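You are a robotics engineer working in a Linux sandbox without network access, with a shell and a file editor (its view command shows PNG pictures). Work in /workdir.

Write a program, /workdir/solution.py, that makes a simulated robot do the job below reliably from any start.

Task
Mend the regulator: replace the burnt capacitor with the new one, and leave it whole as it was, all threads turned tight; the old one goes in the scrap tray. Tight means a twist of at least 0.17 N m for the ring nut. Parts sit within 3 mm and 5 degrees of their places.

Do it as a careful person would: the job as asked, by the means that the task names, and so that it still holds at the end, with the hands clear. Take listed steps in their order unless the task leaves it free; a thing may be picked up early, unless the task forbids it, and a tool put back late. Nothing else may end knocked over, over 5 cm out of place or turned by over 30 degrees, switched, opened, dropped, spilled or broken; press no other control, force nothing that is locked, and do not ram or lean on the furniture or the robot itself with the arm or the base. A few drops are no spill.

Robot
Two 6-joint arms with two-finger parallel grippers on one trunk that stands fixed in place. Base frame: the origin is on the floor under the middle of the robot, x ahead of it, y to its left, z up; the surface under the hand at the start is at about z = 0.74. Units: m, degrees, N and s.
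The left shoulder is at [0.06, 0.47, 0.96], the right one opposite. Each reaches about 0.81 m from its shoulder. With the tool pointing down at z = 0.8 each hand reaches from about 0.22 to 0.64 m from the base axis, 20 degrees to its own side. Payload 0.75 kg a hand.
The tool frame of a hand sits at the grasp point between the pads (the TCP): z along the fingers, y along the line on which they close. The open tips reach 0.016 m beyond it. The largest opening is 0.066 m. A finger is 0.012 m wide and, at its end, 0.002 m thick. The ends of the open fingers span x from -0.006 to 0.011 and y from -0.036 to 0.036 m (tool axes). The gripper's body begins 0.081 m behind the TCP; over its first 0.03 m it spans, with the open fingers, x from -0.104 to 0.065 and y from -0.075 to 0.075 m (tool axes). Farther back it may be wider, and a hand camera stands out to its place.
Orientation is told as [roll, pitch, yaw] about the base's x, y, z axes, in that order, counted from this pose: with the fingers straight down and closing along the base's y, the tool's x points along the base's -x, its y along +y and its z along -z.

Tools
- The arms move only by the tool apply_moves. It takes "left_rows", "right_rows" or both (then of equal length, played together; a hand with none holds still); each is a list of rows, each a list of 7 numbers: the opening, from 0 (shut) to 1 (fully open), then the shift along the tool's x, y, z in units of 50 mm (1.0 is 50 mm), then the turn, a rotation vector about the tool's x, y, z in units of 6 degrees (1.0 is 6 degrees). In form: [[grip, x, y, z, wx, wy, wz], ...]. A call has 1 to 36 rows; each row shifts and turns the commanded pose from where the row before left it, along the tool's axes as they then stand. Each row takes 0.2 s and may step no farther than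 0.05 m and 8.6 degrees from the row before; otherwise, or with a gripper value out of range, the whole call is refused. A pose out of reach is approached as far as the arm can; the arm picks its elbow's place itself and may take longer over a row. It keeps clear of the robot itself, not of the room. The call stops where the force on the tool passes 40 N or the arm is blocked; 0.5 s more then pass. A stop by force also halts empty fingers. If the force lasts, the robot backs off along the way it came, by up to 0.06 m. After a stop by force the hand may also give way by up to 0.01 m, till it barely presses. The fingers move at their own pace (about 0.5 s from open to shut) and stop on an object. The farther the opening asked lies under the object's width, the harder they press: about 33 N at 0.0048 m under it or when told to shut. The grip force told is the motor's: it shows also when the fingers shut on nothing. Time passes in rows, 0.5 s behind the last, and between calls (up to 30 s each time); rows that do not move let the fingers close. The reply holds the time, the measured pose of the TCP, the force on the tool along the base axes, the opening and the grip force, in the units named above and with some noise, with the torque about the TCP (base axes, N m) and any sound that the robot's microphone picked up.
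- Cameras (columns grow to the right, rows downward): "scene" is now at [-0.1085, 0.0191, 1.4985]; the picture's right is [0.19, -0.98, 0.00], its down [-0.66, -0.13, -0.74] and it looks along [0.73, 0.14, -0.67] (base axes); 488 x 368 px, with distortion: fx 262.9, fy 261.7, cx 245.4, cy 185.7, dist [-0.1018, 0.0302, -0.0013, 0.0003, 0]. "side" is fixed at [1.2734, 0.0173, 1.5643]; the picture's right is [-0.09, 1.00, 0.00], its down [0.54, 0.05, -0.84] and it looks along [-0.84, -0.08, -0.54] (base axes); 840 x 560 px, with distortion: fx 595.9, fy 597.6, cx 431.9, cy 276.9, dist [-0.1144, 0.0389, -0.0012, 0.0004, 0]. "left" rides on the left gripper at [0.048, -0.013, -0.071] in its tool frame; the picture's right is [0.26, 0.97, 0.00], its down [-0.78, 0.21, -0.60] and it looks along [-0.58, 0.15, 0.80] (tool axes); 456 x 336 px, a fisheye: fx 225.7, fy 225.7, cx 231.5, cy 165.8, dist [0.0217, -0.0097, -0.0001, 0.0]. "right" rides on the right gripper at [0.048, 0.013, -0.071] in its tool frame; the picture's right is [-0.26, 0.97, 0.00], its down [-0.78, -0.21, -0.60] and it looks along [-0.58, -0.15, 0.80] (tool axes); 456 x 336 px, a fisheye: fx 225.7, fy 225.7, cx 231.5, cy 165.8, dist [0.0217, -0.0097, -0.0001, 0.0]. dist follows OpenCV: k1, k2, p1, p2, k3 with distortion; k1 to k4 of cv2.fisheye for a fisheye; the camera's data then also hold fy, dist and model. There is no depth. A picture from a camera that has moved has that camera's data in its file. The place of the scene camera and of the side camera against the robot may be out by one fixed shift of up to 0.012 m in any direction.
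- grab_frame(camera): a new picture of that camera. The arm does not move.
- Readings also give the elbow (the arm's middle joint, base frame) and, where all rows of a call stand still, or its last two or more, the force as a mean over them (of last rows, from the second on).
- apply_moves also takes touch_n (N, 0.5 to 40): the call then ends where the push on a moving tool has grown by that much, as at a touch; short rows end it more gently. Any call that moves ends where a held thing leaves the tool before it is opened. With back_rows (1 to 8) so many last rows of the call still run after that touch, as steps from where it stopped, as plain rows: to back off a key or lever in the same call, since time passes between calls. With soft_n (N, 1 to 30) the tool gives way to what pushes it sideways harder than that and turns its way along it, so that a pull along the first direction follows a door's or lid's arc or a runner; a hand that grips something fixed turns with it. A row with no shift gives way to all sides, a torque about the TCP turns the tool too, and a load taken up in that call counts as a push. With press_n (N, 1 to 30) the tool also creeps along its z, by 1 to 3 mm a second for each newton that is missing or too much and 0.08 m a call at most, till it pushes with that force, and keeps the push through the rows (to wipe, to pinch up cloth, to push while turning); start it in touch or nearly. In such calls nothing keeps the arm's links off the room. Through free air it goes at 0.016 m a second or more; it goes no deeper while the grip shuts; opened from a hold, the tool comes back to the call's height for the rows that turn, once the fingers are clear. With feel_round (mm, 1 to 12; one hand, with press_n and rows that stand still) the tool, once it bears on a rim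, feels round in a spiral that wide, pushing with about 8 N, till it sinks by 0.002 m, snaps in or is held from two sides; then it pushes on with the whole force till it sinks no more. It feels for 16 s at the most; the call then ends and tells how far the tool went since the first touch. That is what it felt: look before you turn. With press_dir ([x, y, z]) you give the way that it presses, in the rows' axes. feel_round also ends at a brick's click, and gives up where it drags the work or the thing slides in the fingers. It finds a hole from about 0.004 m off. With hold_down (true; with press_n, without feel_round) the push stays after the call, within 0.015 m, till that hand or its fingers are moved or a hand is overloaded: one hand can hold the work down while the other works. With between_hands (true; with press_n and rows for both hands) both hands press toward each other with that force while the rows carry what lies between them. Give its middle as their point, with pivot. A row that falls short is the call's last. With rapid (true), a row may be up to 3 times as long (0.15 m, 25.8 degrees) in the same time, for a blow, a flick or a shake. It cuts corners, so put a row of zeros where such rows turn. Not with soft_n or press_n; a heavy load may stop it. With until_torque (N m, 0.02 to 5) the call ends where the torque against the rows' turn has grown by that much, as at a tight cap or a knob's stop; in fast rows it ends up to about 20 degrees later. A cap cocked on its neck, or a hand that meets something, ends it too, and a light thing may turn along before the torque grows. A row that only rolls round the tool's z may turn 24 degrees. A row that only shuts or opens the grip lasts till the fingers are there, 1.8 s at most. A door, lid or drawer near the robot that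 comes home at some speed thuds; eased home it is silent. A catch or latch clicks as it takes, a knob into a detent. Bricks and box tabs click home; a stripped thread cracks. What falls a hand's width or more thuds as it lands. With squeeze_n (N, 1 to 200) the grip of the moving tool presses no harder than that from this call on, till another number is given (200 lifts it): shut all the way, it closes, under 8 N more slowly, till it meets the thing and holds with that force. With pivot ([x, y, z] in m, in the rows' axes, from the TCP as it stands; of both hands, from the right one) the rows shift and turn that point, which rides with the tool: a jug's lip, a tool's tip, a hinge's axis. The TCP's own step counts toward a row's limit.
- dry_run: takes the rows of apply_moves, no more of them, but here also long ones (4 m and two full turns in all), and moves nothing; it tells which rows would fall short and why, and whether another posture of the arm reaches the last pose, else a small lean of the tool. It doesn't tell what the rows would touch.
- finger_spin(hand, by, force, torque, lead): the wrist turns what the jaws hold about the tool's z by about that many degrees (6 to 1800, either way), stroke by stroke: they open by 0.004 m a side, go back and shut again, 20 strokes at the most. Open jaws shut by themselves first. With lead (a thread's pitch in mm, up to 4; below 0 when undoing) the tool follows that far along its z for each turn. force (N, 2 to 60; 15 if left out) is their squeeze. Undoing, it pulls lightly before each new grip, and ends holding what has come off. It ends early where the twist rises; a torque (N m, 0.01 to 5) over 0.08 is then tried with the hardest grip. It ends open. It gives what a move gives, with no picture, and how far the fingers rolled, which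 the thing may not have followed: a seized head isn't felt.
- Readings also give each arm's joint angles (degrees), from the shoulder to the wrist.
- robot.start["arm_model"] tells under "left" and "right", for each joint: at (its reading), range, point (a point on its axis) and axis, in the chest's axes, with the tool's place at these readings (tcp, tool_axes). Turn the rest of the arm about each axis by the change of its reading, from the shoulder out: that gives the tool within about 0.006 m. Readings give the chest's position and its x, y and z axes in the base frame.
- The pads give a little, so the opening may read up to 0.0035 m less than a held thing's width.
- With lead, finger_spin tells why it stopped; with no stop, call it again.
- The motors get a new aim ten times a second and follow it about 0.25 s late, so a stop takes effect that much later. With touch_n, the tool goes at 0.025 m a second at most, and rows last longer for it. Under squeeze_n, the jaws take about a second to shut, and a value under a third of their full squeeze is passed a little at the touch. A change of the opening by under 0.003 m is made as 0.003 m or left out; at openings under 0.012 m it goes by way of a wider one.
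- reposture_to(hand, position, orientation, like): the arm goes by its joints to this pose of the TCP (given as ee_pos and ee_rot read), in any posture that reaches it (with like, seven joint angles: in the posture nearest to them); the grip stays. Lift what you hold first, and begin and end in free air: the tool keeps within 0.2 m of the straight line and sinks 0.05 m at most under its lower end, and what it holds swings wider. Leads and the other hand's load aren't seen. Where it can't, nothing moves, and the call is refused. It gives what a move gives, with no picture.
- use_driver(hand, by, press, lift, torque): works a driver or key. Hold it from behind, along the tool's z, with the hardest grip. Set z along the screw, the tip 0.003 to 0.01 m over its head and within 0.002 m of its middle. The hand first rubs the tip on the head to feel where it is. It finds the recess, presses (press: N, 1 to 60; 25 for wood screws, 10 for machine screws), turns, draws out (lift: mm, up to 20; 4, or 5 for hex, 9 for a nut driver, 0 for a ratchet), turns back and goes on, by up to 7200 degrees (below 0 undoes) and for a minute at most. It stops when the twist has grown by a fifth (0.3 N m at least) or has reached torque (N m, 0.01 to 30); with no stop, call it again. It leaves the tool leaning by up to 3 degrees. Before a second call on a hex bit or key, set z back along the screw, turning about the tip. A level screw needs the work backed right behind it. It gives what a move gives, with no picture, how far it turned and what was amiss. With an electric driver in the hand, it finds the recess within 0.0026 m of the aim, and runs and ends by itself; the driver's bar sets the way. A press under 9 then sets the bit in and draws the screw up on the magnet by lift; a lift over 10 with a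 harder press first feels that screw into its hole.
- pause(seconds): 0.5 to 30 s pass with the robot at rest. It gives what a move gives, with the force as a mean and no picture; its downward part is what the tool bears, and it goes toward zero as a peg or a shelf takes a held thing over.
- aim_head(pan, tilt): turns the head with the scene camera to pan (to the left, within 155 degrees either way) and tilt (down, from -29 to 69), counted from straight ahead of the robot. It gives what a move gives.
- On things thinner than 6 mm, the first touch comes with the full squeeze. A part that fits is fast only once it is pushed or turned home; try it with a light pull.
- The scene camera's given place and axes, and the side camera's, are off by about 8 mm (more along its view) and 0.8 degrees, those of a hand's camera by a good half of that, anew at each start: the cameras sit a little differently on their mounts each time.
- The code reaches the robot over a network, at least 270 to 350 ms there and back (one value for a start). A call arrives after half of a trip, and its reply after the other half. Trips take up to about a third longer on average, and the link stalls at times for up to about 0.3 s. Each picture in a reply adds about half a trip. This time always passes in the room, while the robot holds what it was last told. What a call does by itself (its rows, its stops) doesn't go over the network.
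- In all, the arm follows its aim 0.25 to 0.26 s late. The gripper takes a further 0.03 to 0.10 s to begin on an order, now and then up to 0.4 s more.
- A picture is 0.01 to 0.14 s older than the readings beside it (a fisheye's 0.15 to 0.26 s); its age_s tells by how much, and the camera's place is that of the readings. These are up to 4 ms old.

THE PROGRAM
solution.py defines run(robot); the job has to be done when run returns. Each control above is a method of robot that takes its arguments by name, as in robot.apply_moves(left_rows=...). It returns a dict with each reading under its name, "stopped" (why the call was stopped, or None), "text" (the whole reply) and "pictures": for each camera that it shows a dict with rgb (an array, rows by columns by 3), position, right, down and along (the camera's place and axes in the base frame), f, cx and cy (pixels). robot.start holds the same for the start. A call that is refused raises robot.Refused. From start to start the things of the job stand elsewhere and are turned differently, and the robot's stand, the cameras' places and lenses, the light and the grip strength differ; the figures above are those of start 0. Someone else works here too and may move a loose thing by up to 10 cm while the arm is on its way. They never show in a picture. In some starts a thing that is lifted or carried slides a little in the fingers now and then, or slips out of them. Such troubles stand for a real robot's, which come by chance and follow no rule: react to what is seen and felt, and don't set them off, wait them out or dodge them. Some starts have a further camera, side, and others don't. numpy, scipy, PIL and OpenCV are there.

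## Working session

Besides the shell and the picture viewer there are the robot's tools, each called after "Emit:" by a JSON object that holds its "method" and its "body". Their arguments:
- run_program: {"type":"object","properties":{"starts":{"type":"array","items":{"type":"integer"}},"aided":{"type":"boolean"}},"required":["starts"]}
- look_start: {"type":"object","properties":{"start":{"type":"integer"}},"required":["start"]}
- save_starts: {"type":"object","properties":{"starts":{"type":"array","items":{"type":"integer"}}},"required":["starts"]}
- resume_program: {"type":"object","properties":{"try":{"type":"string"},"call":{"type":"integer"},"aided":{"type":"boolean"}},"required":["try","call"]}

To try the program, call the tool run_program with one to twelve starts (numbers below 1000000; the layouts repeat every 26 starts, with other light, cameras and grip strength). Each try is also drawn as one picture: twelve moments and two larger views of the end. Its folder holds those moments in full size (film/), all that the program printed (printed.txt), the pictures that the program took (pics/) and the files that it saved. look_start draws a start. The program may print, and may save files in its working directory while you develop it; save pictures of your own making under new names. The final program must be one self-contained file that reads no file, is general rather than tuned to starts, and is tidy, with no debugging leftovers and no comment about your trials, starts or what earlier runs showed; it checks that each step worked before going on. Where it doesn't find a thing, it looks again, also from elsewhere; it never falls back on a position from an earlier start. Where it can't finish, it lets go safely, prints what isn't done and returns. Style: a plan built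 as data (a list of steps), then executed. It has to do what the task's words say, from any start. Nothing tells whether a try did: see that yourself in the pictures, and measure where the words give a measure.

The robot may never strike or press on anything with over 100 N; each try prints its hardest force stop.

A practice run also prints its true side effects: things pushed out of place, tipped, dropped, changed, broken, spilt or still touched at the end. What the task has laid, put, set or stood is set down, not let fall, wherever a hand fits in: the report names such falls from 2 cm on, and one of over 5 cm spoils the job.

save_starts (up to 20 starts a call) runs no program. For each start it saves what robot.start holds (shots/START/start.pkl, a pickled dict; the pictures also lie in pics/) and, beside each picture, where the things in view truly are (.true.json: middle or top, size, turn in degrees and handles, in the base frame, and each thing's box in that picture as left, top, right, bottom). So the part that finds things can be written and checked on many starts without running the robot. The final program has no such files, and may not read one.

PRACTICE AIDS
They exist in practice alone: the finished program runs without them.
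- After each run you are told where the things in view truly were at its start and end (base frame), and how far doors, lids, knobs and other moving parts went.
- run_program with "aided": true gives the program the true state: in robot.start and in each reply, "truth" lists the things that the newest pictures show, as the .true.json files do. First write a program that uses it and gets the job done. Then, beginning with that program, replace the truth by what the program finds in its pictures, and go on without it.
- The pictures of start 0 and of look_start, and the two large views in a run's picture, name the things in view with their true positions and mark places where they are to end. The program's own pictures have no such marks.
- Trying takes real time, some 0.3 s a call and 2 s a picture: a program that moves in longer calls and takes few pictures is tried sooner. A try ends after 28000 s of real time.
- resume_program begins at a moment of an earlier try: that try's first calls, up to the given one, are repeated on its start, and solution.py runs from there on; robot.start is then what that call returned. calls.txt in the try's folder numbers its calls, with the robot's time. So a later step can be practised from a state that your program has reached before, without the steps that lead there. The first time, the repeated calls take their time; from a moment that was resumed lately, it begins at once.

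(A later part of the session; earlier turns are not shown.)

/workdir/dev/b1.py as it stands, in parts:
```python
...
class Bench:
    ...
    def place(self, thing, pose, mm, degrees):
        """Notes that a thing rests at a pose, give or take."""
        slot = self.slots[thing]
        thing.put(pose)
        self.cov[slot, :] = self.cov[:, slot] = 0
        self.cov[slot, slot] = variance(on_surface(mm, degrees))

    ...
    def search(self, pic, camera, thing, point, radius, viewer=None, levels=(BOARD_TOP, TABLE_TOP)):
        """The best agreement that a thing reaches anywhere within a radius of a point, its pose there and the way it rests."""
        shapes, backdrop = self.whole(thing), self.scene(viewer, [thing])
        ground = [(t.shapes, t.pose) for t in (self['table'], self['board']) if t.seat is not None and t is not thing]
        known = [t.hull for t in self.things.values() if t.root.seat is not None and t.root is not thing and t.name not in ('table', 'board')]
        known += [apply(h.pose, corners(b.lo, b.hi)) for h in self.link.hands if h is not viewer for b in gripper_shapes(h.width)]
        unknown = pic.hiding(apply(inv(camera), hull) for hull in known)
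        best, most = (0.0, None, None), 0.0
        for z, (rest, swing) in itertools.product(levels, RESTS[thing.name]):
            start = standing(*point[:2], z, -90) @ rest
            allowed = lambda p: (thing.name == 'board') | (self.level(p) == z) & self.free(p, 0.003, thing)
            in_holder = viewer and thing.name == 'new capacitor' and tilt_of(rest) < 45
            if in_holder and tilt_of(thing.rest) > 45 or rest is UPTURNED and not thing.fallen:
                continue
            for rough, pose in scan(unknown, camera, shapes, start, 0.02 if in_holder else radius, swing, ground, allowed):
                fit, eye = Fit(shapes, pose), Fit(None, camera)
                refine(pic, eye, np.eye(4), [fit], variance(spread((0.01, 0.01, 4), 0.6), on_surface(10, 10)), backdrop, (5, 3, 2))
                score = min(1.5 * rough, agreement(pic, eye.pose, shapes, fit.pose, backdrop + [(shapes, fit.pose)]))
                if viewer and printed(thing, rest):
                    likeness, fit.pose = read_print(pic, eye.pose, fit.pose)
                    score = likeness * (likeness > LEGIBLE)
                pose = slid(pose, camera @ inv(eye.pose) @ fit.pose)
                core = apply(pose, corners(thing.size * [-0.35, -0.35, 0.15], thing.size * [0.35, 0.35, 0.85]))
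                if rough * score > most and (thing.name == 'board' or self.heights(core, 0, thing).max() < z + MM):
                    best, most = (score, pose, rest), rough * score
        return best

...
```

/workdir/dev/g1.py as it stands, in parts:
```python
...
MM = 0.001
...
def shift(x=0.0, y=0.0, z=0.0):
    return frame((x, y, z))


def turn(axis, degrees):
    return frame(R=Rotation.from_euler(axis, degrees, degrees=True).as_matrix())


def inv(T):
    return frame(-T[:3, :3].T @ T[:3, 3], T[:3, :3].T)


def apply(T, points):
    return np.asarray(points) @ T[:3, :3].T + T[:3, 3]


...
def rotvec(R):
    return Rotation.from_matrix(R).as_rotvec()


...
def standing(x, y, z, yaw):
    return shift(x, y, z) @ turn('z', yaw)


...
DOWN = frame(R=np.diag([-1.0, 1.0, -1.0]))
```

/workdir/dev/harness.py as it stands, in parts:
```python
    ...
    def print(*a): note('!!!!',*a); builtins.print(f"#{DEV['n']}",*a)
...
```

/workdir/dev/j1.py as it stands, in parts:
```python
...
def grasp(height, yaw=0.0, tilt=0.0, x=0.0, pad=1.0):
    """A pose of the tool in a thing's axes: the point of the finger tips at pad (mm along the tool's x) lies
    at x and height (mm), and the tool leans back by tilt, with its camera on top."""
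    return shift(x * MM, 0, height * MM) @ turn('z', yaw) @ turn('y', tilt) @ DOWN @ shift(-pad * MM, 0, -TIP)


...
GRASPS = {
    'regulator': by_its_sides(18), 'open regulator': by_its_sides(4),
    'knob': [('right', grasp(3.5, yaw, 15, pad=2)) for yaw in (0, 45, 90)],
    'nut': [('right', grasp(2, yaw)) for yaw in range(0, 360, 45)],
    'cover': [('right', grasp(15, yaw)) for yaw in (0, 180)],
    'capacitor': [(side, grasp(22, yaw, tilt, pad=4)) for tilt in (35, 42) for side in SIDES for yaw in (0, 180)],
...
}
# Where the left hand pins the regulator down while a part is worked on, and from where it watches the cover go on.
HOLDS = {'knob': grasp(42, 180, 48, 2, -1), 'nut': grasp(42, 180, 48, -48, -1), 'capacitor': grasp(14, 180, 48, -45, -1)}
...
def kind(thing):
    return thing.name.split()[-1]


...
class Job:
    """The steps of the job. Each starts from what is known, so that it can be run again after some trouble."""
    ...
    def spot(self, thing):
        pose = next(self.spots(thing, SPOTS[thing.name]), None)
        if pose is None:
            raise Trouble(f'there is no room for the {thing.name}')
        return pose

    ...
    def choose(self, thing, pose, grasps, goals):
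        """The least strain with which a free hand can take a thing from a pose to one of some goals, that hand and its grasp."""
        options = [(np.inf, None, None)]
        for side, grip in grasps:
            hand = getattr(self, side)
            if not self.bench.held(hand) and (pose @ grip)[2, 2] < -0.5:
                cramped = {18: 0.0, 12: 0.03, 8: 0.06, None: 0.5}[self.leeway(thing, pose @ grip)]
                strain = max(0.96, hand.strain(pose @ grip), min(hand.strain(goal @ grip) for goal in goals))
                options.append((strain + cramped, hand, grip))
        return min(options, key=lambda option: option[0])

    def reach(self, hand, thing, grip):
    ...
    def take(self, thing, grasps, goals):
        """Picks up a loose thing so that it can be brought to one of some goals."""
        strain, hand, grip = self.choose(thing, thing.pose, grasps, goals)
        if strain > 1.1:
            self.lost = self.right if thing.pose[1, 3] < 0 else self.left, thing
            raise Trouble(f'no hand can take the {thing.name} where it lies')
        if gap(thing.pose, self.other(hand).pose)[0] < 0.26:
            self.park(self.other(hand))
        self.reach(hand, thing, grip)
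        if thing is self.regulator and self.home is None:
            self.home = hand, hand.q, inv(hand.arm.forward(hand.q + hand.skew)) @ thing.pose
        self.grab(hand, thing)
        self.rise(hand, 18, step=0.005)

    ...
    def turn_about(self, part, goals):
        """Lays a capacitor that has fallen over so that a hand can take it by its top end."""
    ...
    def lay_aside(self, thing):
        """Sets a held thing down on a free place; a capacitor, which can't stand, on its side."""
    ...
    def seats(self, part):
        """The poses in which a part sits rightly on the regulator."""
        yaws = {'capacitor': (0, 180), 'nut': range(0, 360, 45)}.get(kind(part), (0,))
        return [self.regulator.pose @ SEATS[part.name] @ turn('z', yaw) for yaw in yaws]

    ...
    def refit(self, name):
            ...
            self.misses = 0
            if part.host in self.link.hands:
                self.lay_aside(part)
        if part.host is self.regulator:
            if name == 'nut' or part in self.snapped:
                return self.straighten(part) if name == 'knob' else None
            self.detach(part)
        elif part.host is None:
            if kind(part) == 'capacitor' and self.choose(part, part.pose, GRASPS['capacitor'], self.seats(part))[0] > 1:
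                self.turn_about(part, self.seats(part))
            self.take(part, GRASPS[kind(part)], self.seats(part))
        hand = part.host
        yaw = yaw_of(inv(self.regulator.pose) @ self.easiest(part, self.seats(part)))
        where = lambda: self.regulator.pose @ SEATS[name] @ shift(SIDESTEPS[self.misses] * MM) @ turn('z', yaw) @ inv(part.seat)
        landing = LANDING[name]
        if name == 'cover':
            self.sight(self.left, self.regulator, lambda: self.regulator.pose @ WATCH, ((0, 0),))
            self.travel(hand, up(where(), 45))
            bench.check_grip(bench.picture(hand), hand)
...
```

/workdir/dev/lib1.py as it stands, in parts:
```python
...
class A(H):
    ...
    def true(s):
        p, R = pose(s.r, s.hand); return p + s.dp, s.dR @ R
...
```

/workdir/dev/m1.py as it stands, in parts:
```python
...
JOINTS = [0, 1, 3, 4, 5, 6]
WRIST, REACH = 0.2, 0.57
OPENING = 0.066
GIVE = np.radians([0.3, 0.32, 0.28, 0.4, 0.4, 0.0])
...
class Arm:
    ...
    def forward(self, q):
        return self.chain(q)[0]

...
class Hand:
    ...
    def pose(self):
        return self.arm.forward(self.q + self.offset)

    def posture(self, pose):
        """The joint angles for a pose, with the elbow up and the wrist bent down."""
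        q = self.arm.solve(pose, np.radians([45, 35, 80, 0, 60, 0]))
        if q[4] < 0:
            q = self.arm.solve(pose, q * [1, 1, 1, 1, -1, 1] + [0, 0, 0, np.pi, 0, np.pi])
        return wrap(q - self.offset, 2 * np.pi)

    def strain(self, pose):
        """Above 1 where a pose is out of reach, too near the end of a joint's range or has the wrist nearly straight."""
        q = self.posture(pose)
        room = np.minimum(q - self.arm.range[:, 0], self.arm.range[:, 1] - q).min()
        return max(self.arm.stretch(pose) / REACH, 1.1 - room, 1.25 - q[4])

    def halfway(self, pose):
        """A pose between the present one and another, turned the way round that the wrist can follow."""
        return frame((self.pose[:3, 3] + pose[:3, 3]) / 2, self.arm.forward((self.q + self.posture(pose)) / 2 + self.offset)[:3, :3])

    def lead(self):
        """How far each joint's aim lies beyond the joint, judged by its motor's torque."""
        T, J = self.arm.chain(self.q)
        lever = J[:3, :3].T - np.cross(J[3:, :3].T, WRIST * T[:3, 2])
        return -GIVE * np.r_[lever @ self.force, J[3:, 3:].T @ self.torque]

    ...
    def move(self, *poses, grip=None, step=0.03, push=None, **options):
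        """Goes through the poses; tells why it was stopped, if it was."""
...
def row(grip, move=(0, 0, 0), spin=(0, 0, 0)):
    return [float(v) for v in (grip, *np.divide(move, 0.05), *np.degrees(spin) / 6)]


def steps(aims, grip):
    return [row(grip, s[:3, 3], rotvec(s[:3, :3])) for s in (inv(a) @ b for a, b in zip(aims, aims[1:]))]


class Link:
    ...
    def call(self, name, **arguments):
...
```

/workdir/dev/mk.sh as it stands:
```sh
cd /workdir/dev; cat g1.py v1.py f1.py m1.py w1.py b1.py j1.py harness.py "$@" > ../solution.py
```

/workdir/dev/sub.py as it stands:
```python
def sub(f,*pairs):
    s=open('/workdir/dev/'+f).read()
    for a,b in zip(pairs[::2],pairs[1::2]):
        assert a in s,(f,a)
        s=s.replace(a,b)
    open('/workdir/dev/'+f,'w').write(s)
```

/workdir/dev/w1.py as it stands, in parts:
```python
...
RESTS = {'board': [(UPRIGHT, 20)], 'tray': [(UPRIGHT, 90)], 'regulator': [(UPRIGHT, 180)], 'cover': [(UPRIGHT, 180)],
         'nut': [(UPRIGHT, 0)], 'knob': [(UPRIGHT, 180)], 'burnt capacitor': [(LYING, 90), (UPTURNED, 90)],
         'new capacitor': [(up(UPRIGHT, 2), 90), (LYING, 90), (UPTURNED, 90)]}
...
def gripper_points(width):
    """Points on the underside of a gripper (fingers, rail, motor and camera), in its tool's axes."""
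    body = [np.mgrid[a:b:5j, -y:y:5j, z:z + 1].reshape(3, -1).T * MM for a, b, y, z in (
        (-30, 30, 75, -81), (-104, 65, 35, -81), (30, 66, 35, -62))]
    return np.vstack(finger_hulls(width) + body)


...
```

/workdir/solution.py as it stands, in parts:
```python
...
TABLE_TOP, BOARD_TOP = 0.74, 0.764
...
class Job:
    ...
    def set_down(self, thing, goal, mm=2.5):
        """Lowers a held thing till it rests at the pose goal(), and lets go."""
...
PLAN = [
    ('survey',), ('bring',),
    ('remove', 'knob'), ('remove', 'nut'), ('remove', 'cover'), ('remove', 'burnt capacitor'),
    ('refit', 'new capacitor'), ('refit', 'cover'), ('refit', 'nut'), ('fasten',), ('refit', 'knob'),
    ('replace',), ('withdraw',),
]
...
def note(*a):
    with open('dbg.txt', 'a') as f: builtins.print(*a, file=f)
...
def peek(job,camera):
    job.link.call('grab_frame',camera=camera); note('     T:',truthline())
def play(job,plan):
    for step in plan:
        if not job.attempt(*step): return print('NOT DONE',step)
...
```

View /workdir/start0/pics/000_side.png

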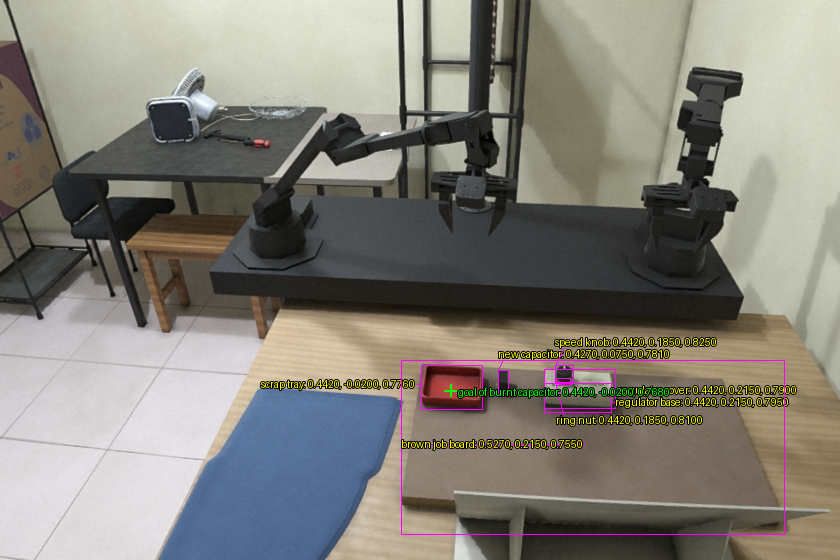

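```bash
cd /workdir; cat > dev/x5.py <<'E'
def run(robot):
    job=Job(robot); h=job.right
    h.move(standing(.36,-.25,.9,-45)@DOWN)
    def ok(p):
        s=inv(h.read)@p
        r=robot.dry_run(right_rows=[row(1,s[:3,3],rotvec(s[:3,:3]))])
        return 'right hand would fall short' not in r, r.get('right hand would fall short')
    for y,z,yaw,tilt,roll in [(-.3,.772,-90,0,0),(-.1,.772,-90,0,0),(-.3,.758,-90,0,0),(-.3,.80,-90,0,0),(-.3,.83,-90,0,0),(-.3,.87,-90,0,0),(-.2,.758,0,0,0),(-.2,.758,0,15,0),(-.2,.758,0,-15,0),(-.2,.758,-45,0,0),(-.2,.758,45,0,0),(-.2,.758,180,0,0),(-.2,.758,-90,15,0),(-.2,.758,-135,15,0),(-.3,.772,-90,0,10),(-.3,.772,-90,0,20)]:
        lo,hi=.17,.31; why=None
        for _ in range(6):
            x=(lo+hi)/2; p=shift(x,y,z)@turn('y',roll)@turn('z',yaw)@turn('y',tilt)@DOWN
            o,w=ok(p)
            if o: hi=x
            else: lo=x; why=w
        p=shift(hi,y,z)@turn('y',roll)@turn('z',yaw)@turn('y',tilt)@DOWN
        P=apply(p,gripper_points(OPENING)); i=P[:,0].argmin()
        builtins.print(y,z,yaw,tilt,roll,'limit',round(hi,3),'hull',P[i]*1e3,'wrist',apply(p,[0,0,-.2])*1e3,round(h.strain(p),2),(why or '')[14:60])
E
sh dev/mk.sh x5.py; python - <<'E'
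import json,glob
for s in range(26):
    seen={}
    for f in glob.glob(f'/workdir/shots/{s}/pics/*.true.json')+glob.glob(f'/workdir/shots/{s}/*.true.json'):
        d=json.load(open(f)); d=d if isinstance(d,list) else d.get('things',d)
        for t in d:
            if t['name'] not in('regulator cover','new capacitor','speed knob','scrap tray','regulator base','ring nut','leaflet') and 'centre' in t: seen[t['name']]=(t['centre'][:2],t.get('size'),t.get('corners') and [c[:2] for c in t['corners']])
    print(s,{k:(v[0] if 'board' in k else v) for k,v in seen.items()})
E
```

```text
0 {'brown job board': [0.527, 0.215]}
1 {'brown job board': [0.527, 0.015]}
2 {'brown job board': [0.577, 0.165]}
3 {'brown job board': [0.577, 0.115]}
4 {'brown job board': [0.527, 0.115]}
5 {'brown job board': [0.577, 0.165]}
6 {'brown job board': [0.627, 0.215]}
7 {'brown job board': [0.527, 0.165]}
8 {'brown job board': [0.627, 0.165]}
9 {'brown job board': [0.577, 0.115]}
10 {'brown job board': [0.527, 0.065]}
11 {'brown job board': [0.527, 0.115]}
12 {'brown job board': [0.627, 0.215]}
13 {'brown job board': [0.527, 0.165]}
14 {}
15 {'brown job board': [0.577, 0.115]}
16 {'brown job board': [0.527, 0.065]}
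17 {'brown job board': [0.527, 0.115]}
18 {'brown job board': [0.577, 0.115]}
19 {'brown job board': [0.527, 0.065]}
20 {'brown job board': [0.527, 0.115]}
21 {'brown job board': [0.527, 0.065]}
22 {'brown job board': [0.527, 0.115]}
23 {'brown job board': [0.527, 0.065]}
24 {'brown job board': [0.527, 0.115]}
25 {'brown job board': [0.527, 0.115]}
```

Emit:
{"method": "run_program", "body": {"starts": [5]}}

```text
start 5: the program ran to its end; ended at 40 s after 97 calls; force stops 0; side effects: none; picture: runs/044_start5/film.png
truly, at the start (base frame, m): regulator cover middle [0.492, 0.165, 0.79], turned -90.0 degrees; new capacitor middle [0.477, 0.025, 0.781], turned -90.0 degrees; speed knob middle [0.492, 0.135, 0.825], turned -90.0 degrees; scrap tray top [0.492, -0.07, 0.768], turned -90.0 degrees; scrap tray middle [0.492, -0.07, 0.776], turned -90.0 degrees; regulator base middle [0.492, 0.165, 0.795], turned -90.0 degrees; brown job board middle [0.577, 0.165, 0.755], turned -90.0 degrees
truly, at the end (base frame, m): regulator cover middle [0.492, 0.165, 0.79], turned -90.0 degrees; new capacitor middle [0.477, 0.025, 0.781], turned -90.0 degrees; speed knob middle [0.492, 0.135, 0.825], turned -90.0 degrees; scrap tray top [0.492, -0.07, 0.768], turned -90.0 degrees; scrap tray middle [0.492, -0.07, 0.776], turned -90.0 degrees; regulator base middle [0.492, 0.165, 0.795], turned -90.0 degrees; brown job board middle [0.577, 0.165, 0.755], turned -90.0 degrees; blue work shorts middle [0.74, -0.347, 0.744], its own corners (two of the hem, then the upper outer ends) [[0.504, -0.163, 0.742], [0.503, -0.174, 0.748], [0.981, -0.292, 0.747], [0.981, -0.288, 0.738]], the middle of its top edge [0.98, -0.487, 0.74], 53% lying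 open
-0.3 0.772 -90 0 0 limit 0.236 hull [ 160.6 -330.   853. ] wrist [ 235.6 -300.   972. ] 0.81 the arm would meet the robot's body; short by 
-0.1 0.772 -90 0 0 limit 0.236 hull [ 160.6 -130.   853. ] wrist [ 235.6 -100.   972. ] 0.74 the arm would meet the robot's body; short by 
-0.3 0.758 -90 0 0 limit 0.251 hull [ 175.9 -330.   839. ] wrist [ 250.9 -300.   958. ] 0.84 the arm would meet the robot's body; short by 
-0.3 0.8 -90 0 0 limit 0.231 hull [ 156.2 -330.   881. ] wrist [ 231.2 -300.  1000. ] 0.69 the arm would meet the robot's body; short by 
-0.3 0.83 -90 0 0 limit 0.218 hull [ 143.1 -330.   911. ] wrist [ 218.1 -300.  1030. ] 0.57 the arm would meet the robot's body; short by 
-0.3 0.87 -90 0 0 limit 0.172 hull [  97.2 -330.   951. ] wrist [ 172.2 -300.  1070. ] 0.6 
-0.2 0.758 0 0 0 limit 0.233 hull [ 167.4 -235.   820. ] wrist [ 233.4 -200.   958. ] 0.71 the arm would meet the robot's body; short by 
-0.2 0.758 0 15 0 limit 0.19 hull [ 142. -235.  835.] wrist [ 241.5 -200.   951.2] 0.57 the arm would meet the robot's body; short by 
-0.2 0.758 0 -15 0 limit 0.26 hull [ 175.9 -235.   819.4] wrist [ 207.9 -200.   951.2] 0.83 the arm would meet the robot's body; short by 
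-0.2 0.758 -45 0 0 limit 0.238 hull [ 163.6 -231.8  839. ] wrist [ 237.8 -200.   958. ] 0.71 the arm would meet the robot's body; short by 
-0.2 0.758 45 0 0 limit 0.238 hull [ 163.6 -168.2  839. ] wrist [ 237.8 -200.   958. ] 0.71 the arm would meet the robot's body; short by 
-0.2 0.758 180 0 0 limit 0.31 hull [ 206. -165.  839.] wrist [ 310. -200.  958.] 0.65 joint 6 at its end (1 is at the shoulder); sho
-0.2 0.758 -90 15 0 limit 0.251 hull [ 175.9 -249.9  828.5] wrist [ 250.9 -251.8  951.2] 0.95 the arm would meet the robot's body; short by 
-0.2 0.758 -135 15 0 limit 0.31 hull [ 199.4 -261.1  809.3] wrist [ 273.4 -236.6  951.2] 1.1 joint 6 at its end (1 is at the shoulder); sho
-0.3 0.772 -90 0 10 limit 0.225 hull [ 164.9 -330.   864.8] wrist [ 259.4 -300.   969. ] 0.65 the arm would meet the robot's body; short by 
-0.3 0.772 -90 0 20 limit 0.216 hull [ 173.1 -284.   819.5] wrist [ 284.3 -300.   959.9] 0.49 the arm would meet the robot's body; short by
```

```bash
cd /workdir/dev; python - <<'E'
from sub import sub
sub('m1.py', '''    def lead(self):
''', '''    def clears(self, pose):
        """Whether the arm can stand at a pose with a little room to the plate on which it is mounted."""
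        if pose[0, 3] > PLATE_REACH:
            return True
        aim = self.arm.forward(self.posture(shift(x=-5 * MM) @ pose))
        reply = self.link.call('dry_run', **{self.side + '_rows': steps([self.read, self.halfway(pose), aim], self.grip)})
        return 'no clear posture' not in reply['text']

    def lead(self):
''', "WRIST, REACH = 0.2, 0.57\n", "WRIST, REACH, PLATE_REACH = 0.2, 0.57, 0.275\n")
sub('j1.py', '''# Where the left hand pins''', '''# Grasps that only serve to fetch a part from an awkward place.
SPARE_GRASPS = {
    'knob': [('right', grasp(3.5, yaw, 20, pad=2)) for yaw in range(0, 360, 45)],
    'nut': [('right', grasp(2, yaw, 20, pad=2)) for yaw in range(0, 360, 45)],
    'cover': [('right', shift(z=17 * MM) @ turn('x', roll) @ grasp(0, yaw)) for roll in (9, -9, 16, -16) for yaw in (0, 180)],
}
# Where the left hand pins''',
'''        options = [(np.inf, None, None)]
''', '''        options = []
''',
'''        return min(options, key=lambda option: option[0])
''', '''        options = sorted((option for option in options if option[0] <= 1.1), key=lambda option: option[0])
        return next((option for option in options if option[1].clears(pose @ option[2])), (np.inf, None, None))
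''',
'''        strain, hand, grip = self.choose(thing, thing.pose, grasps, goals)
        if strain > 1.1:
''', '''        _, hand, grip = self.choose(thing, thing.pose, grasps, goals)
        if hand is None:
''',
'''            if kind(part) == 'capacitor' and self.choose(part, part.pose, GRASPS['capacitor'], self.seats(part))[0] > 1:
                self.turn_about(part, self.seats(part))
''', '''            strain = self.choose(part, part.pose, GRASPS[kind(part)], self.seats(part))[0]
            if kind(part) == 'capacitor' and strain > 1:
                self.turn_about(part, self.seats(part))
            elif np.isinf(strain):
                self.take(part, SPARE_GRASPS[name], [self.spot(part)])
                self.lay_aside(part)
''')
sub('b1.py', "        for z, (rest, swing) in itertools.product(levels, RESTS[thing.name]):", "        for z, (rest, swing) in itertools.product(levels, RESTS[thing.name][:None if viewer else 1]):")
E
cd ..; ls runs/042_start51/ck_* runs/042_start57/ck_* runs/042_start53/ck_*; cat dev/x3.py; grep -n "checkpoint" runs/042_start5[137]/dbg.txt | head -50; head -5 runs/042_start51/calls.txt; sed -n 445,452p runs/042_start51/calls.txt | cut -c1-150
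```

```text
runs/042_start51/ck_006_survey.pkl
runs/042_start51/ck_023_bring.pkl
runs/042_start51/ck_047_removeknob.pkl
runs/042_start51/ck_198_removenut.pkl
runs/042_start51/ck_221_removecove.pkl
runs/042_start51/ck_245_removeburn.pkl
runs/042_start51/ck_270_refitnew .pkl
runs/042_start51/ck_303_refitcove.pkl
runs/042_start51/ck_327_refitnut.pkl
runs/042_start51/ck_447_fasten.pkl
runs/042_start51/ck_451_trouble.pkl
runs/042_start51/ck_466_trouble.pkl
runs/042_start51/ck_482_trouble.pkl
runs/042_start51/ck_498_trouble.pkl
runs/042_start51/ck_514_trouble.pkl
runs/042_start51/ck_530_trouble.pkl
runs/042_start51/ck_546_trouble.pkl
runs/042_start51/ck_562_trouble.pkl
runs/042_start51/ck_578_trouble.pkl
runs/042_start51/ck_594_refitknob.pkl
runs/042_start51/ck_596_withdraw.pkl
runs/042_start53/ck_006_survey.pkl
runs/042_start53/ck_023_bring.pkl
runs/042_start53/ck_046_removeknob.pkl
runs/042_start53/ck_192_removenut.pkl
runs/042_start53/ck_214_removecove.pkl
runs/042_start53/ck_238_removeburn.pkl
runs/042_start53/ck_242_trouble.pkl
runs/042_start53/ck_248_trouble.pkl
runs/042_start53/ck_254_trouble.pkl
runs/042_start53/ck_260_trouble.pkl
runs/042_start53/ck_266_trouble.pkl
runs/042_start53/ck_270_trouble.pkl
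runs/042_start53/ck_274_trouble.pkl
runs/042_start53/ck_278_trouble.pkl
runs/042_start53/ck_284_trouble.pkl
runs/042_start53/ck_288_refitnew .pkl
runs/042_start53/ck_290_withdraw.pkl
runs/042_start57/ck_006_survey.pkl
runs/042_start57/ck_023_bring.pkl
runs/042_start57/ck_044_removeknob.pkl
runs/042_start57/ck_196_removenut.pkl
runs/042_start57/ck_214_removecove.pkl
runs/042_start57/ck_238_removeburn.pkl
runs/042_start57/ck_262_refitnew .pkl
runs/042_start57/ck_264_trouble.pkl
runs/042_start57/ck_289_trouble.pkl
runs/042_start57/ck_314_trouble.pkl
runs/042_start57/ck_341_trouble.pkl
runs/042_start57/ck_367_trouble.pkl
runs/042_start57/ck_393_trouble.pkl
runs/042_start57/ck_419_trouble.pkl
runs/042_start57/ck_445_trouble.pkl
runs/042_start57/ck_471_trouble.pkl
runs/042_start57/ck_497_refitcove.pkl
runs/042_start57/ck_501_withdraw.pkl
def run(robot):
    job=restore(robot,'/workdir/runs/034_start31/ck_464_trouble.pkl')
    job.link.call('pause',seconds=0.5)
    job.left.grip=job.right.grip=0.0
    def shot():
        r=robot.grab_frame(camera='right'); DEV['truth']=r['truth']
        builtins.print(truthline()[-150:])
    shot()
    goal=job.right.pose
    for deg in (-7,-7,14):
        v=goal[:3,:3].T@np.array([0,0,np.radians(deg/2)])
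        r=job.link.call('apply_moves',right_rows=[row(0,spin=v),row(0,spin=v),row(0),row(0)])
        builtins.print(fmt(job.right.pose),job.right.force,job.right.torque*100,job.right.width,job.link.heard,r['stopped'])
        shot()
        job.right.fingers(0.04); job.link.call('pause',seconds=1); shot()
        job.right.fingers(0)
runs/042_start51/dbg.txt:13:== checkpoint 6 survey
runs/042_start51/dbg.txt:40:== checkpoint 23 bring
runs/042_start51/dbg.txt:79:== checkpoint 47 removeknob
runs/042_start51/dbg.txt:254:== checkpoint 198 removenut
runs/042_start51/dbg.txt:289:== checkpoint 221 removecove
runs/042_start51/dbg.txt:331:== checkpoint 245 removeburn
runs/042_start51/dbg.txt:369:== checkpoint 270 refitnew 
runs/042_start51/dbg.txt:422:== checkpoint 303 refitcove
runs/042_start51/dbg.txt:460:== checkpoint 327 refitnut
runs/042_start51/dbg.txt:600:== checkpoint 447 fasten
runs/042_start51/dbg.txt:610:== checkpoint 451 trouble
runs/042_start51/dbg.txt:631:== checkpoint 466 trouble
runs/042_start51/dbg.txt:653:== checkpoint 482 trouble
runs/042_start51/dbg.txt:675:== checkpoint 498 trouble
runs/042_start51/dbg.txt:697:== checkpoint 514 trouble
runs/042_start51/dbg.txt:719:== checkpoint 530 trouble
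runs/042_start51/dbg.txt:741:== checkpoint 546 trouble
runs/042_start51/dbg.txt:763:== checkpoint 562 trouble
runs/042_start51/dbg.txt:785:== checkpoint 578 trouble
runs/042_start51/dbg.txt:807:== checkpoint 594 refitknob
runs/042_start51/dbg.txt:811:== checkpoint 596 withdraw
runs/042_start53/dbg.txt:13:== checkpoint 6 survey
runs/042_start53/dbg.txt:40:== checkpoint 23 bring
runs/042_start53/dbg.txt:78:== checkpoint 46 removeknob
runs/042_start53/dbg.txt:248:== checkpoint 192 removenut
runs/042_start53/dbg.txt:282:== checkpoint 214 removecove
runs/042_start53/dbg.txt:324:== checkpoint 238 removeburn
runs/042_start53/dbg.txt:334:== checkpoint 242 trouble
runs/042_start53/dbg.txt:351:== checkpoint 248 trouble
runs/042_start53/dbg.txt:365:== checkpoint 254 trouble
runs/042_start53/dbg.txt:382:== checkpoint 260 trouble
runs/042_start53/dbg.txt:399:== checkpoint 266 trouble
runs/042_start53/dbg.txt:411:== checkpoint 270 trouble
runs/042_start53/dbg.txt:423:== checkpoint 274 trouble
runs/042_start53/dbg.txt:435:== checkpoint 278 trouble
runs/042_start53/dbg.txt:452:== checkpoint 284 trouble
runs/042_start53/dbg.txt:464:== checkpoint 288 refitnew 
runs/042_start53/dbg.txt:468:== checkpoint 290 withdraw
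runs/042_start57/dbg.txt:13:== checkpoint 6 survey
runs/042_start57/dbg.txt:40:== checkpoint 23 bring
runs/042_start57/dbg.txt:76:== checkpoint 44 removeknob
runs/042_start57/dbg.txt:253:== checkpoint 196 removenut
runs/042_start57/dbg.txt:283:== checkpoint 214 removecove
runs/042_start57/dbg.txt:324:== checkpoint 238 removeburn
runs/042_start57/dbg.txt:362:== checkpoint 262 refitnew 
runs/042_start57/dbg.txt:370:== checkpoint 264 trouble
runs/042_start57/dbg.txt:401:== checkpoint 289 trouble
runs/042_start57/dbg.txt:432:== checkpoint 314 trouble
runs/042_start57/dbg.txt:465:== checkpoint 341 trouble
runs/042_start57/dbg.txt:497:== checkpoint 367 trouble
1 1.9 s apply_moves
2 5.7 s apply_moves
3 7.7 s apply_moves
4 11.5 s apply_moves
5 12.9 s aim_head
445 820.0 s apply_moves
446 821.1 s apply_moves
447 823.5 s apply_moves
448 825.5 s apply_moves
449 831.2 s apply_moves
450 836.8 s apply_moves
451 837.1 s grab_frame
452 843.4 s apply_moves
```

```bash
cd /workdir; cat > dev/x6.py <<'E'
def run(robot):
    cases=[(.228,.213,.215,0),(.232,.22,.222,35),(.236,.228,.23,-30),(.24,.235,.218,-60),(.226,.24,.24,15),(.245,.216,.225,70)]
    for i,case in enumerate(cases):
        try: os.mkdir(f'/workdir/dev/lock/{i}'); break
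        except FileExistsError: continue
    builtins.print('CASE',case)
    job=Job(robot); b=job.bench
    play(job,PLAN[:5])
    def put(name,grips,pose):
        part=b[name]; note('===== put',name)
        job.take(part,[('right',g) for g in grips],[pose]); job.set_down(part,lambda:pose)
    put('cover',[g for g in (shift(z=17*MM)@turn('x',r)@grasp(0,0) for r in (16,-16)) if (b['cover'].pose@g)[0,2]<0],standing(case[0],-.31,TABLE_TOP,-90))
    put('nut',[grasp(2,90,20,pad=2)],standing(case[1],-.2,TABLE_TOP,-90))
    put('knob',[grasp(3.5,90-case[3],20,pad=2)],standing(case[2],-.12,TABLE_TOP,-90+case[3]))
    peek(job,'right')
    play(job,PLAN[7:])
E
rm -rf dev/lock; mkdir dev/lock; sh dev/mk.sh x6.py; python -c "import ast;ast.parse(open('solution.py').read())"
```

```text
(no output)
```

Emit:
{"method": "run_program", "body": {"starts": [0,1,2,3,4,6], "aided": true}}

```text
start 0: the program crashed; ended at 439 s after 237 calls; force stops 0; side effects: regulator base was pushed out of place; regulator cover is still touched; picture: runs/045_start0/film.png
truly, at the start (base frame, m): regulator cover middle [0.442, 0.215, 0.79], turned -90.0 degrees; new capacitor middle [0.427, 0.075, 0.781], turned -90.0 degrees; ring nut middle [0.442, 0.185, 0.81], turned -90.0 degrees; speed knob middle [0.442, 0.185, 0.825], turned -90.0 degrees; scrap tray top [0.442, -0.02, 0.768], turned -90.0 degrees; scrap tray middle [0.442, -0.02, 0.776], turned -90.0 degrees; regulator base middle [0.442, 0.215, 0.795], turned -90.0 degrees; brown job board middle [0.527, 0.215, 0.755], turned -90.0 degrees
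truly, at the end (base frame, m): regulator cover middle [0.299, -0.295, 0.756], turned -89.0 degrees; new capacitor middle [0.427, 0.075, 0.781], turned -90.0 degrees; ring nut middle [0.297, -0.192, 0.744], turned -57.0 degrees; speed knob middle [0.292, -0.141, 0.748], turned -90.0 degrees; burnt capacitor middle [0.303, -0.007, 0.761], turned -92.0 degrees; scrap tray top [0.442, -0.02, 0.768], turned -90.0 degrees; regulator base middle [0.302, -0.029, 0.771], turned -92.0 degrees; scrap tray middle [0.442, -0.02, 0.776], turned -90.0 degrees; brown job board middle [0.527, 0.215, 0.755], turned -90.0 degrees; blue work shorts middle [0.69, -0.297, 0.744], its own corners (two of the hem, then the upper outer ends) [[0.454, -0.113, 0.742], [0.453, -0.124, 0.748], [0.931, -0.242, 0.747], [0.931, -0.238, 0.738]], the middle of its top edge [0.93, -0.437, 0.74], 53% lying open
CASE (0.228, 0.213, 0.215, 0)
#18 bring: the regulator slipped out of the fingers
Traceback (most recent call last):
  File "solution.py", line 1739, in run
    put('cover',[g for g in (shift(z=17*MM)@turn('x',r)@grasp(0,0) for r in (16,-16)) if (b['cover'].pose@g)[0,2]<0],standing(case[0],-.31,TABLE_TOP,-90))
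    ~~~^^^^^^^^^^^^^^^^^^^^^^^^^^^^^^^^^^^^^^^^^^^^^^^^^^^^^^^^^^^^^^^^^^^^^^^^^^^^^^^^^^^^^^^^^^^^^^^^^^^^^^^^^^^^^^^^^^^^^^^^^^^^^^^^^^^^^^^^^^^^^^^^^^^
  File "solution.py", line 1738, in put
    job.take(part,[('right',g) for g in grips],[pose]); job.set_down(part,lambda:pose)
    ~~~~~~~~^^^^^^^^^^^^^^^^^^^^^^^^^^^^^^^^^^^^^^^^^^
  File "solution.py", line 1237, in take
    self.grab(hand, thing)
    ~~~~~~~~~^^^^^^^^^^^^^
  File "solution.py", line 1222, in grab
    self.shut_on(hand, thing)
    ~~~~~~~~~~~~^^^^^^^^^^^^^
  File "solution.py", line 1219, in shut_on
    raise Trouble(f'the fingers missed the {thing.name}')
<run_path>.Trouble: the fingers missed the cover

start 1: the program crashed; ended at 429 s after 234 calls; force stops 0; side effects: regulator base was pushed out of place; regulator cover is still touched; picture: runs/045_start1/film.png
truly, at the start (base frame, m): regulator cover middle [0.442, 0.015, 0.79], turned -90.0 degrees; new capacitor middle [0.427, -0.125, 0.781], turned -90.0 degrees; ring nut middle [0.442, -0.015, 0.81], turned -90.0 degrees; speed knob middle [0.442, -0.015, 0.825], turned -90.0 degrees; scrap tray top [0.442, -0.22, 0.768], turned -90.0 degrees; scrap tray middle [0.442, -0.22, 0.776], turned -90.0 degrees; regulator base middle [0.442, 0.015, 0.795], turned -90.0 degrees; brown job board middle [0.527, 0.015, 0.755], turned -90.0 degrees
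truly, at the end (base frame, m): regulator cover middle [0.297, -0.298, 0.756], turned -90.0 degrees; new capacitor middle [0.427, -0.125, 0.781], turned -90.0 degrees; ring nut middle [0.296, -0.196, 0.744], turned -52.0 degrees; speed knob middle [0.295, -0.143, 0.748], turned -92.0 degrees; burnt capacitor middle [0.311, -0.007, 0.761], turned -89.0 degrees; scrap tray top [0.442, -0.22, 0.768], turned -90.0 degrees; scrap tray middle [0.442, -0.22, 0.776], turned -90.0 degrees; regulator base middle [0.312, -0.029, 0.771], turned -89.0 degrees; folded blue shorts middle [0.408, -0.35, 0.498], turned -89.0 degrees; plywood board middle [0.412, -0.345, 0.469], turned -90.0 degrees; brown job board middle [0.527, 0.015, 0.755], turned -90.0 degrees; blue work shorts middle [0.69, -0.497, 0.744], its own corners (two of the hem, then the upper outer ends) [[0.454, -0.313, 0.742], [0.453, -0.324, 0.748], [0.931, -0.442, 0.747], [0.931, -0.438, 0.738]], the middle of its top edge [0.93, -0.637, 0.74], 53% lying open; hub cover middle [0.307, -0.33, 0.323], turned -90.0 degrees
CASE (0.226, 0.24, 0.24, 15)
#40 remove knob: the knob has not come free
Traceback (most recent call last):
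  File "solution.py", line 1739, in run
    put('cover',[g for g in (shift(z=17*MM)@turn('x',r)@grasp(0,0) for r in (16,-16)) if (b['cover'].pose@g)[0,2]<0],standing(case[0],-.31,TABLE_TOP,-90))
    ~~~^^^^^^^^^^^^^^^^^^^^^^^^^^^^^^^^^^^^^^^^^^^^^^^^^^^^^^^^^^^^^^^^^^^^^^^^^^^^^^^^^^^^^^^^^^^^^^^^^^^^^^^^^^^^^^^^^^^^^^^^^^^^^^^^^^^^^^^^^^^^^^^^^^^
  File "solution.py", line 1738, in put
    job.take(part,[('right',g) for g in grips],[pose]); job.set_down(part,lambda:pose)
    ~~~~~~~~^^^^^^^^^^^^^^^^^^^^^^^^^^^^^^^^^^^^^^^^^^
  File "solution.py", line 1237, in take
    self.grab(hand, thing)
    ~~~~~~~~~^^^^^^^^^^^^^
  File "solution.py", line 1222, in grab
    self.shut_on(hand, thing)
    ~~~~~~~~~~~~^^^^^^^^^^^^^
  File "solution.py", line 1219, in shut_on
    raise Trouble(f'the fingers missed the {thing.name}')
<run_path>.Trouble: the fingers missed the cover

start 2: the program crashed; ended at 392 s after 213 calls; force stops 0; side effects: regulator base was pushed out of place; regulator cover is still touched; picture: runs/045_start2/film.png
truly, at the start (base frame, m): regulator cover middle [0.492, 0.165, 0.79], turned -90.0 degrees; new capacitor middle [0.477, 0.025, 0.781], turned -90.0 degrees; ring nut middle [0.492, 0.135, 0.81], turned -90.0 degrees; speed knob middle [0.492, 0.135, 0.825], turned -90.0 degrees; scrap tray top [0.492, -0.07, 0.768], turned -90.0 degrees; scrap tray middle [0.492, -0.07, 0.776], turned -90.0 degrees; regulator base middle [0.492, 0.165, 0.795], turned -90.0 degrees; brown job board middle [0.577, 0.165, 0.755], turned -90.0 degrees
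truly, at the end (base frame, m): regulator cover middle [0.303, -0.295, 0.756], turned -90.0 degrees; new capacitor middle [0.477, 0.025, 0.781], turned -90.0 degrees; ring nut middle [0.302, -0.194, 0.744], turned -57.0 degrees; speed knob middle [0.302, -0.14, 0.748], turned -90.0 degrees; burnt capacitor middle [0.319, -0.002, 0.761], turned -92.0 degrees; scrap tray top [0.492, -0.07, 0.768], turned -90.0 degrees; regulator base middle [0.319, -0.024, 0.771], turned -92.0 degrees; scrap tray middle [0.492, -0.07, 0.776], turned -90.0 degrees; brown job board middle [0.577, 0.165, 0.755], turned -90.0 degrees; blue work shorts middle [0.74, -0.347, 0.744], its own corners (two of the hem, then the upper outer ends) [[0.504, -0.163, 0.742], [0.503, -0.174, 0.748], [0.981, -0.292, 0.747], [0.981, -0.288, 0.738]], the middle of its top edge [0.98, -0.487, 0.74], 53% lying open
CASE (0.24, 0.235, 0.218, -60)
Traceback (most recent call last):
  File "solution.py", line 1739, in run
    put('cover',[g for g in (shift(z=17*MM)@turn('x',r)@grasp(0,0) for r in (16,-16)) if (b['cover'].pose@g)[0,2]<0],standing(case[0],-.31,TABLE_TOP,-90))
    ~~~^^^^^^^^^^^^^^^^^^^^^^^^^^^^^^^^^^^^^^^^^^^^^^^^^^^^^^^^^^^^^^^^^^^^^^^^^^^^^^^^^^^^^^^^^^^^^^^^^^^^^^^^^^^^^^^^^^^^^^^^^^^^^^^^^^^^^^^^^^^^^^^^^^^
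  File "solution.py", line 1738, in put
    job.take(part,[('right',g) for g in grips],[pose]); job.set_down(part,lambda:pose)
    ~~~~~~~~^^^^^^^^^^^^^^^^^^^^^^^^^^^^^^^^^^^^^^^^^^
  File "solution.py", line 1237, in take
    self.grab(hand, thing)
    ~~~~~~~~~^^^^^^^^^^^^^
  File "solution.py", line 1222, in grab
    self.shut_on(hand, thing)
    ~~~~~~~~~~~~^^^^^^^^^^^^^
  File "solution.py", line 1219, in shut_on
    raise Trouble(f'the fingers missed the {thing.name}')
<run_path>.Trouble: the fingers missed the cover

start 3: the program crashed; ended at 432 s after 229 calls; force stops 0; side effects: regulator base was pushed out of place; regulator cover is still touched; picture: runs/045_start3/film.png
truly, at the start (base frame, m): regulator cover middle [0.492, 0.115, 0.79], turned -90.0 degrees; new capacitor middle [0.477, -0.025, 0.781], turned -90.0 degrees; speed knob middle [0.492, 0.085, 0.825], turned -90.0 degrees; scrap tray top [0.492, -0.12, 0.768], turned -90.0 degrees; scrap tray middle [0.492, -0.12, 0.776], turned -90.0 degrees; regulator base middle [0.492, 0.115, 0.795], turned -90.0 degrees; brown job board middle [0.577, 0.115, 0.755], turned -90.0 degrees
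truly, at the end (base frame, m): regulator cover middle [0.305, -0.297, 0.756], turned -88.0 degrees; new capacitor middle [0.477, -0.025, 0.781], turned -90.0 degrees; ring nut middle [0.301, -0.201, 0.744], turned -54.0 degrees; speed knob middle [0.301, -0.145, 0.748], turned -90.0 degrees; burnt capacitor middle [0.315, 0.0, 0.761], turned -93.0 degrees; scrap tray top [0.492, -0.12, 0.768], turned -90.0 degrees; scrap tray middle [0.492, -0.12, 0.776], turned -90.0 degrees; regulator base middle [0.314, -0.022, 0.771], turned -93.0 degrees; folded blue shorts middle [0.458, -0.25, 0.498], turned -89.0 degrees; folded blue shorts middle [0.45, -0.253, 0.482], turned -91.0 degrees; plywood board middle [0.462, -0.245, 0.469], turned -90.0 degrees; blue work shorts middle [0.74, -0.397, 0.744], its own corners (two of the hem, then the upper outer ends) [[0.504, -0.213, 0.742], [0.503, -0.224, 0.748], [0.981, -0.342, 0.747], [0.981, -0.338, 0.738]], the middle of its top edge [0.98, -0.537, 0.74], 53% lying open; spinner nut middle [0.357, -0.3, 0.327], turned -90.0 degrees; brown job board middle [0.577, 0.115, 0.755], turned -90.0 degrees
CASE (0.232, 0.22, 0.222, 35)
Traceback (most recent call last):
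  File "solution.py", line 1739, in run
    put('cover',[g for g in (shift(z=17*MM)@turn('x',r)@grasp(0,0) for r in (16,-16)) if (b['cover'].pose@g)[0,2]<0],standing(case[0],-.31,TABLE_TOP,-90))
    ~~~^^^^^^^^^^^^^^^^^^^^^^^^^^^^^^^^^^^^^^^^^^^^^^^^^^^^^^^^^^^^^^^^^^^^^^^^^^^^^^^^^^^^^^^^^^^^^^^^^^^^^^^^^^^^^^^^^^^^^^^^^^^^^^^^^^^^^^^^^^^^^^^^^^^
  File "solution.py", line 1738, in put
    job.take(part,[('right',g) for g in grips],[pose]); job.set_down(part,lambda:pose)
    ~~~~~~~~^^^^^^^^^^^^^^^^^^^^^^^^^^^^^^^^^^^^^^^^^^
  File "solution.py", line 1237, in take
    self.grab(hand, thing)
    ~~~~~~~~~^^^^^^^^^^^^^
  File "solution.py", line 1222, in grab
    self.shut_on(hand, thing)
    ~~~~~~~~~~~~^^^^^^^^^^^^^
  File "solution.py", line 1219, in shut_on
    raise Trouble(f'the fingers missed the {thing.name}')
<run_path>.Trouble: the fingers missed the cover

start 4: the program crashed; ended at 418 s after 230 calls; force stops 0; side effects: regulator base was pushed out of place; regulator cover is still touched; picture: runs/045_start4/film.png
truly, at the start (base frame, m): regulator cover middle [0.442, 0.115, 0.79], turned -90.0 degrees; new capacitor middle [0.427, -0.025, 0.781], turned -90.0 degrees; speed knob middle [0.442, 0.085, 0.825], turned -90.0 degrees; scrap tray top [0.442, -0.12, 0.768], turned -90.0 degrees; scrap tray middle [0.442, -0.12, 0.776], turned -90.0 degrees; regulator base middle [0.442, 0.115, 0.795], turned -90.0 degrees; brown job board middle [0.527, 0.115, 0.755], turned -90.0 degrees
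truly, at the end (base frame, m): regulator cover middle [0.293, -0.301, 0.755], turned -91.0 degrees; new capacitor middle [0.427, -0.025, 0.781], turned -90.0 degrees; ring nut middle [0.293, -0.202, 0.744], turned -60.0 degrees; speed knob middle [0.293, -0.147, 0.748], turned -91.0 degrees; burnt capacitor middle [0.311, -0.011, 0.761], turned -91.0 degrees; scrap tray top [0.442, -0.12, 0.768], turned -90.0 degrees; scrap tray middle [0.442, -0.12, 0.776], turned -90.0 degrees; regulator base middle [0.311, -0.033, 0.771], turned -91.0 degrees; folded blue shorts middle [0.408, -0.25, 0.498], turned -89.0 degrees; folded blue shorts middle [0.4, -0.253, 0.482], turned -91.0 degrees; plywood board middle [0.412, -0.245, 0.469], turned -90.0 degrees; blue work shorts middle [0.69, -0.397, 0.744], its own corners (two of the hem, then the upper outer ends) [[0.454, -0.213, 0.742], [0.453, -0.224, 0.748], [0.931, -0.342, 0.747], [0.931, -0.338, 0.738]], the middle of its top edge [0.93, -0.537, 0.74], 53% lying open; brown job board middle [0.527, 0.115, 0.755], turned -90.0 degrees; spinner nut middle [0.307, -0.3, 0.327], turned -90.0 degrees
CASE (0.236, 0.228, 0.23, -30)
Traceback (most recent call last):
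  File "solution.py", line 1739, in run
    put('cover',[g for g in (shift(z=17*MM)@turn('x',r)@grasp(0,0) for r in (16,-16)) if (b['cover'].pose@g)[0,2]<0],standing(case[0],-.31,TABLE_TOP,-90))
    ~~~^^^^^^^^^^^^^^^^^^^^^^^^^^^^^^^^^^^^^^^^^^^^^^^^^^^^^^^^^^^^^^^^^^^^^^^^^^^^^^^^^^^^^^^^^^^^^^^^^^^^^^^^^^^^^^^^^^^^^^^^^^^^^^^^^^^^^^^^^^^^^^^^^^^
  File "solution.py", line 1738, in put
    job.take(part,[('right',g) for g in grips],[pose]); job.set_down(part,lambda:pose)
    ~~~~~~~~^^^^^^^^^^^^^^^^^^^^^^^^^^^^^^^^^^^^^^^^^^
  File "solution.py", line 1237, in take
    self.grab(hand, thing)
    ~~~~~~~~~^^^^^^^^^^^^^
  File "solution.py", line 1222, in grab
    self.shut_on(hand, thing)
    ~~~~~~~~~~~~^^^^^^^^^^^^^
  File "solution.py", line 1219, in shut_on
    raise Trouble(f'the fingers missed the {thing.name}')
<run_path>.Trouble: the fingers missed the cover

start 6: the program crashed; ended at 407 s after 223 calls; force stops 0; side effects: regulator base was pushed out of place; regulator cover is still touched; picture: runs/045_start6/film.png
truly, at the start (base frame, m): regulator cover middle [0.542, 0.215, 0.79], turned -90.0 degrees; new capacitor middle [0.527, 0.075, 0.781], turned -90.0 degrees; ring nut middle [0.542, 0.185, 0.81], turned -90.0 degrees; speed knob middle [0.542, 0.185, 0.825], turned -90.0 degrees; scrap tray top [0.542, -0.02, 0.768], turned -90.0 degrees; scrap tray middle [0.542, -0.02, 0.776], turned -90.0 degrees; regulator base middle [0.542, 0.215, 0.795], turned -90.0 degrees; brown job board middle [0.627, 0.215, 0.755], turned -90.0 degrees
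truly, at the end (base frame, m): regulator cover middle [0.297, -0.297, 0.756], turned -89.0 degrees; new capacitor middle [0.527, 0.075, 0.781], turned -90.0 degrees; ring nut middle [0.297, -0.195, 0.744], turned -55.0 degrees; speed knob middle [0.293, -0.142, 0.748], turned -90.0 degrees; burnt capacitor middle [0.307, -0.004, 0.761], turned -89.0 degrees; scrap tray top [0.542, -0.02, 0.768], turned -90.0 degrees; regulator base middle [0.308, -0.026, 0.771], turned -89.0 degrees; scrap tray middle [0.542, -0.02, 0.776], turned -90.0 degrees; brown job board middle [0.627, 0.215, 0.755], turned -90.0 degrees
CASE (0.245, 0.216, 0.225, 70)
Traceback (most recent call last):
  File "solution.py", line 1739, in run
    put('cover',[g for g in (shift(z=17*MM)@turn('x',r)@grasp(0,0) for r in (16,-16)) if (b['cover'].pose@g)[0,2]<0],standing(case[0],-.31,TABLE_TOP,-90))
    ~~~^^^^^^^^^^^^^^^^^^^^^^^^^^^^^^^^^^^^^^^^^^^^^^^^^^^^^^^^^^^^^^^^^^^^^^^^^^^^^^^^^^^^^^^^^^^^^^^^^^^^^^^^^^^^^^^^^^^^^^^^^^^^^^^^^^^^^^^^^^^^^^^^^^^
  File "solution.py", line 1738, in put
    job.take(part,[('right',g) for g in grips],[pose]); job.set_down(part,lambda:pose)
    ~~~~~~~~^^^^^^^^^^^^^^^^^^^^^^^^^^^^^^^^^^^^^^^^^^
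  File "solution.py", line 1237, in take
    self.grab(hand, thing)
    ~~~~~~~~~^^^^^^^^^^^^^
  File "solution.py", line 1222, in grab
    self.shut_on(hand, thing)
    ~~~~~~~~~~~~^^^^^^^^^^^^^
  File "solution.py", line 1219, in shut_on
    raise Trouble(f'the fingers missed the {thing.name}')
<run_path>.Trouble: the fingers missed the cover
```

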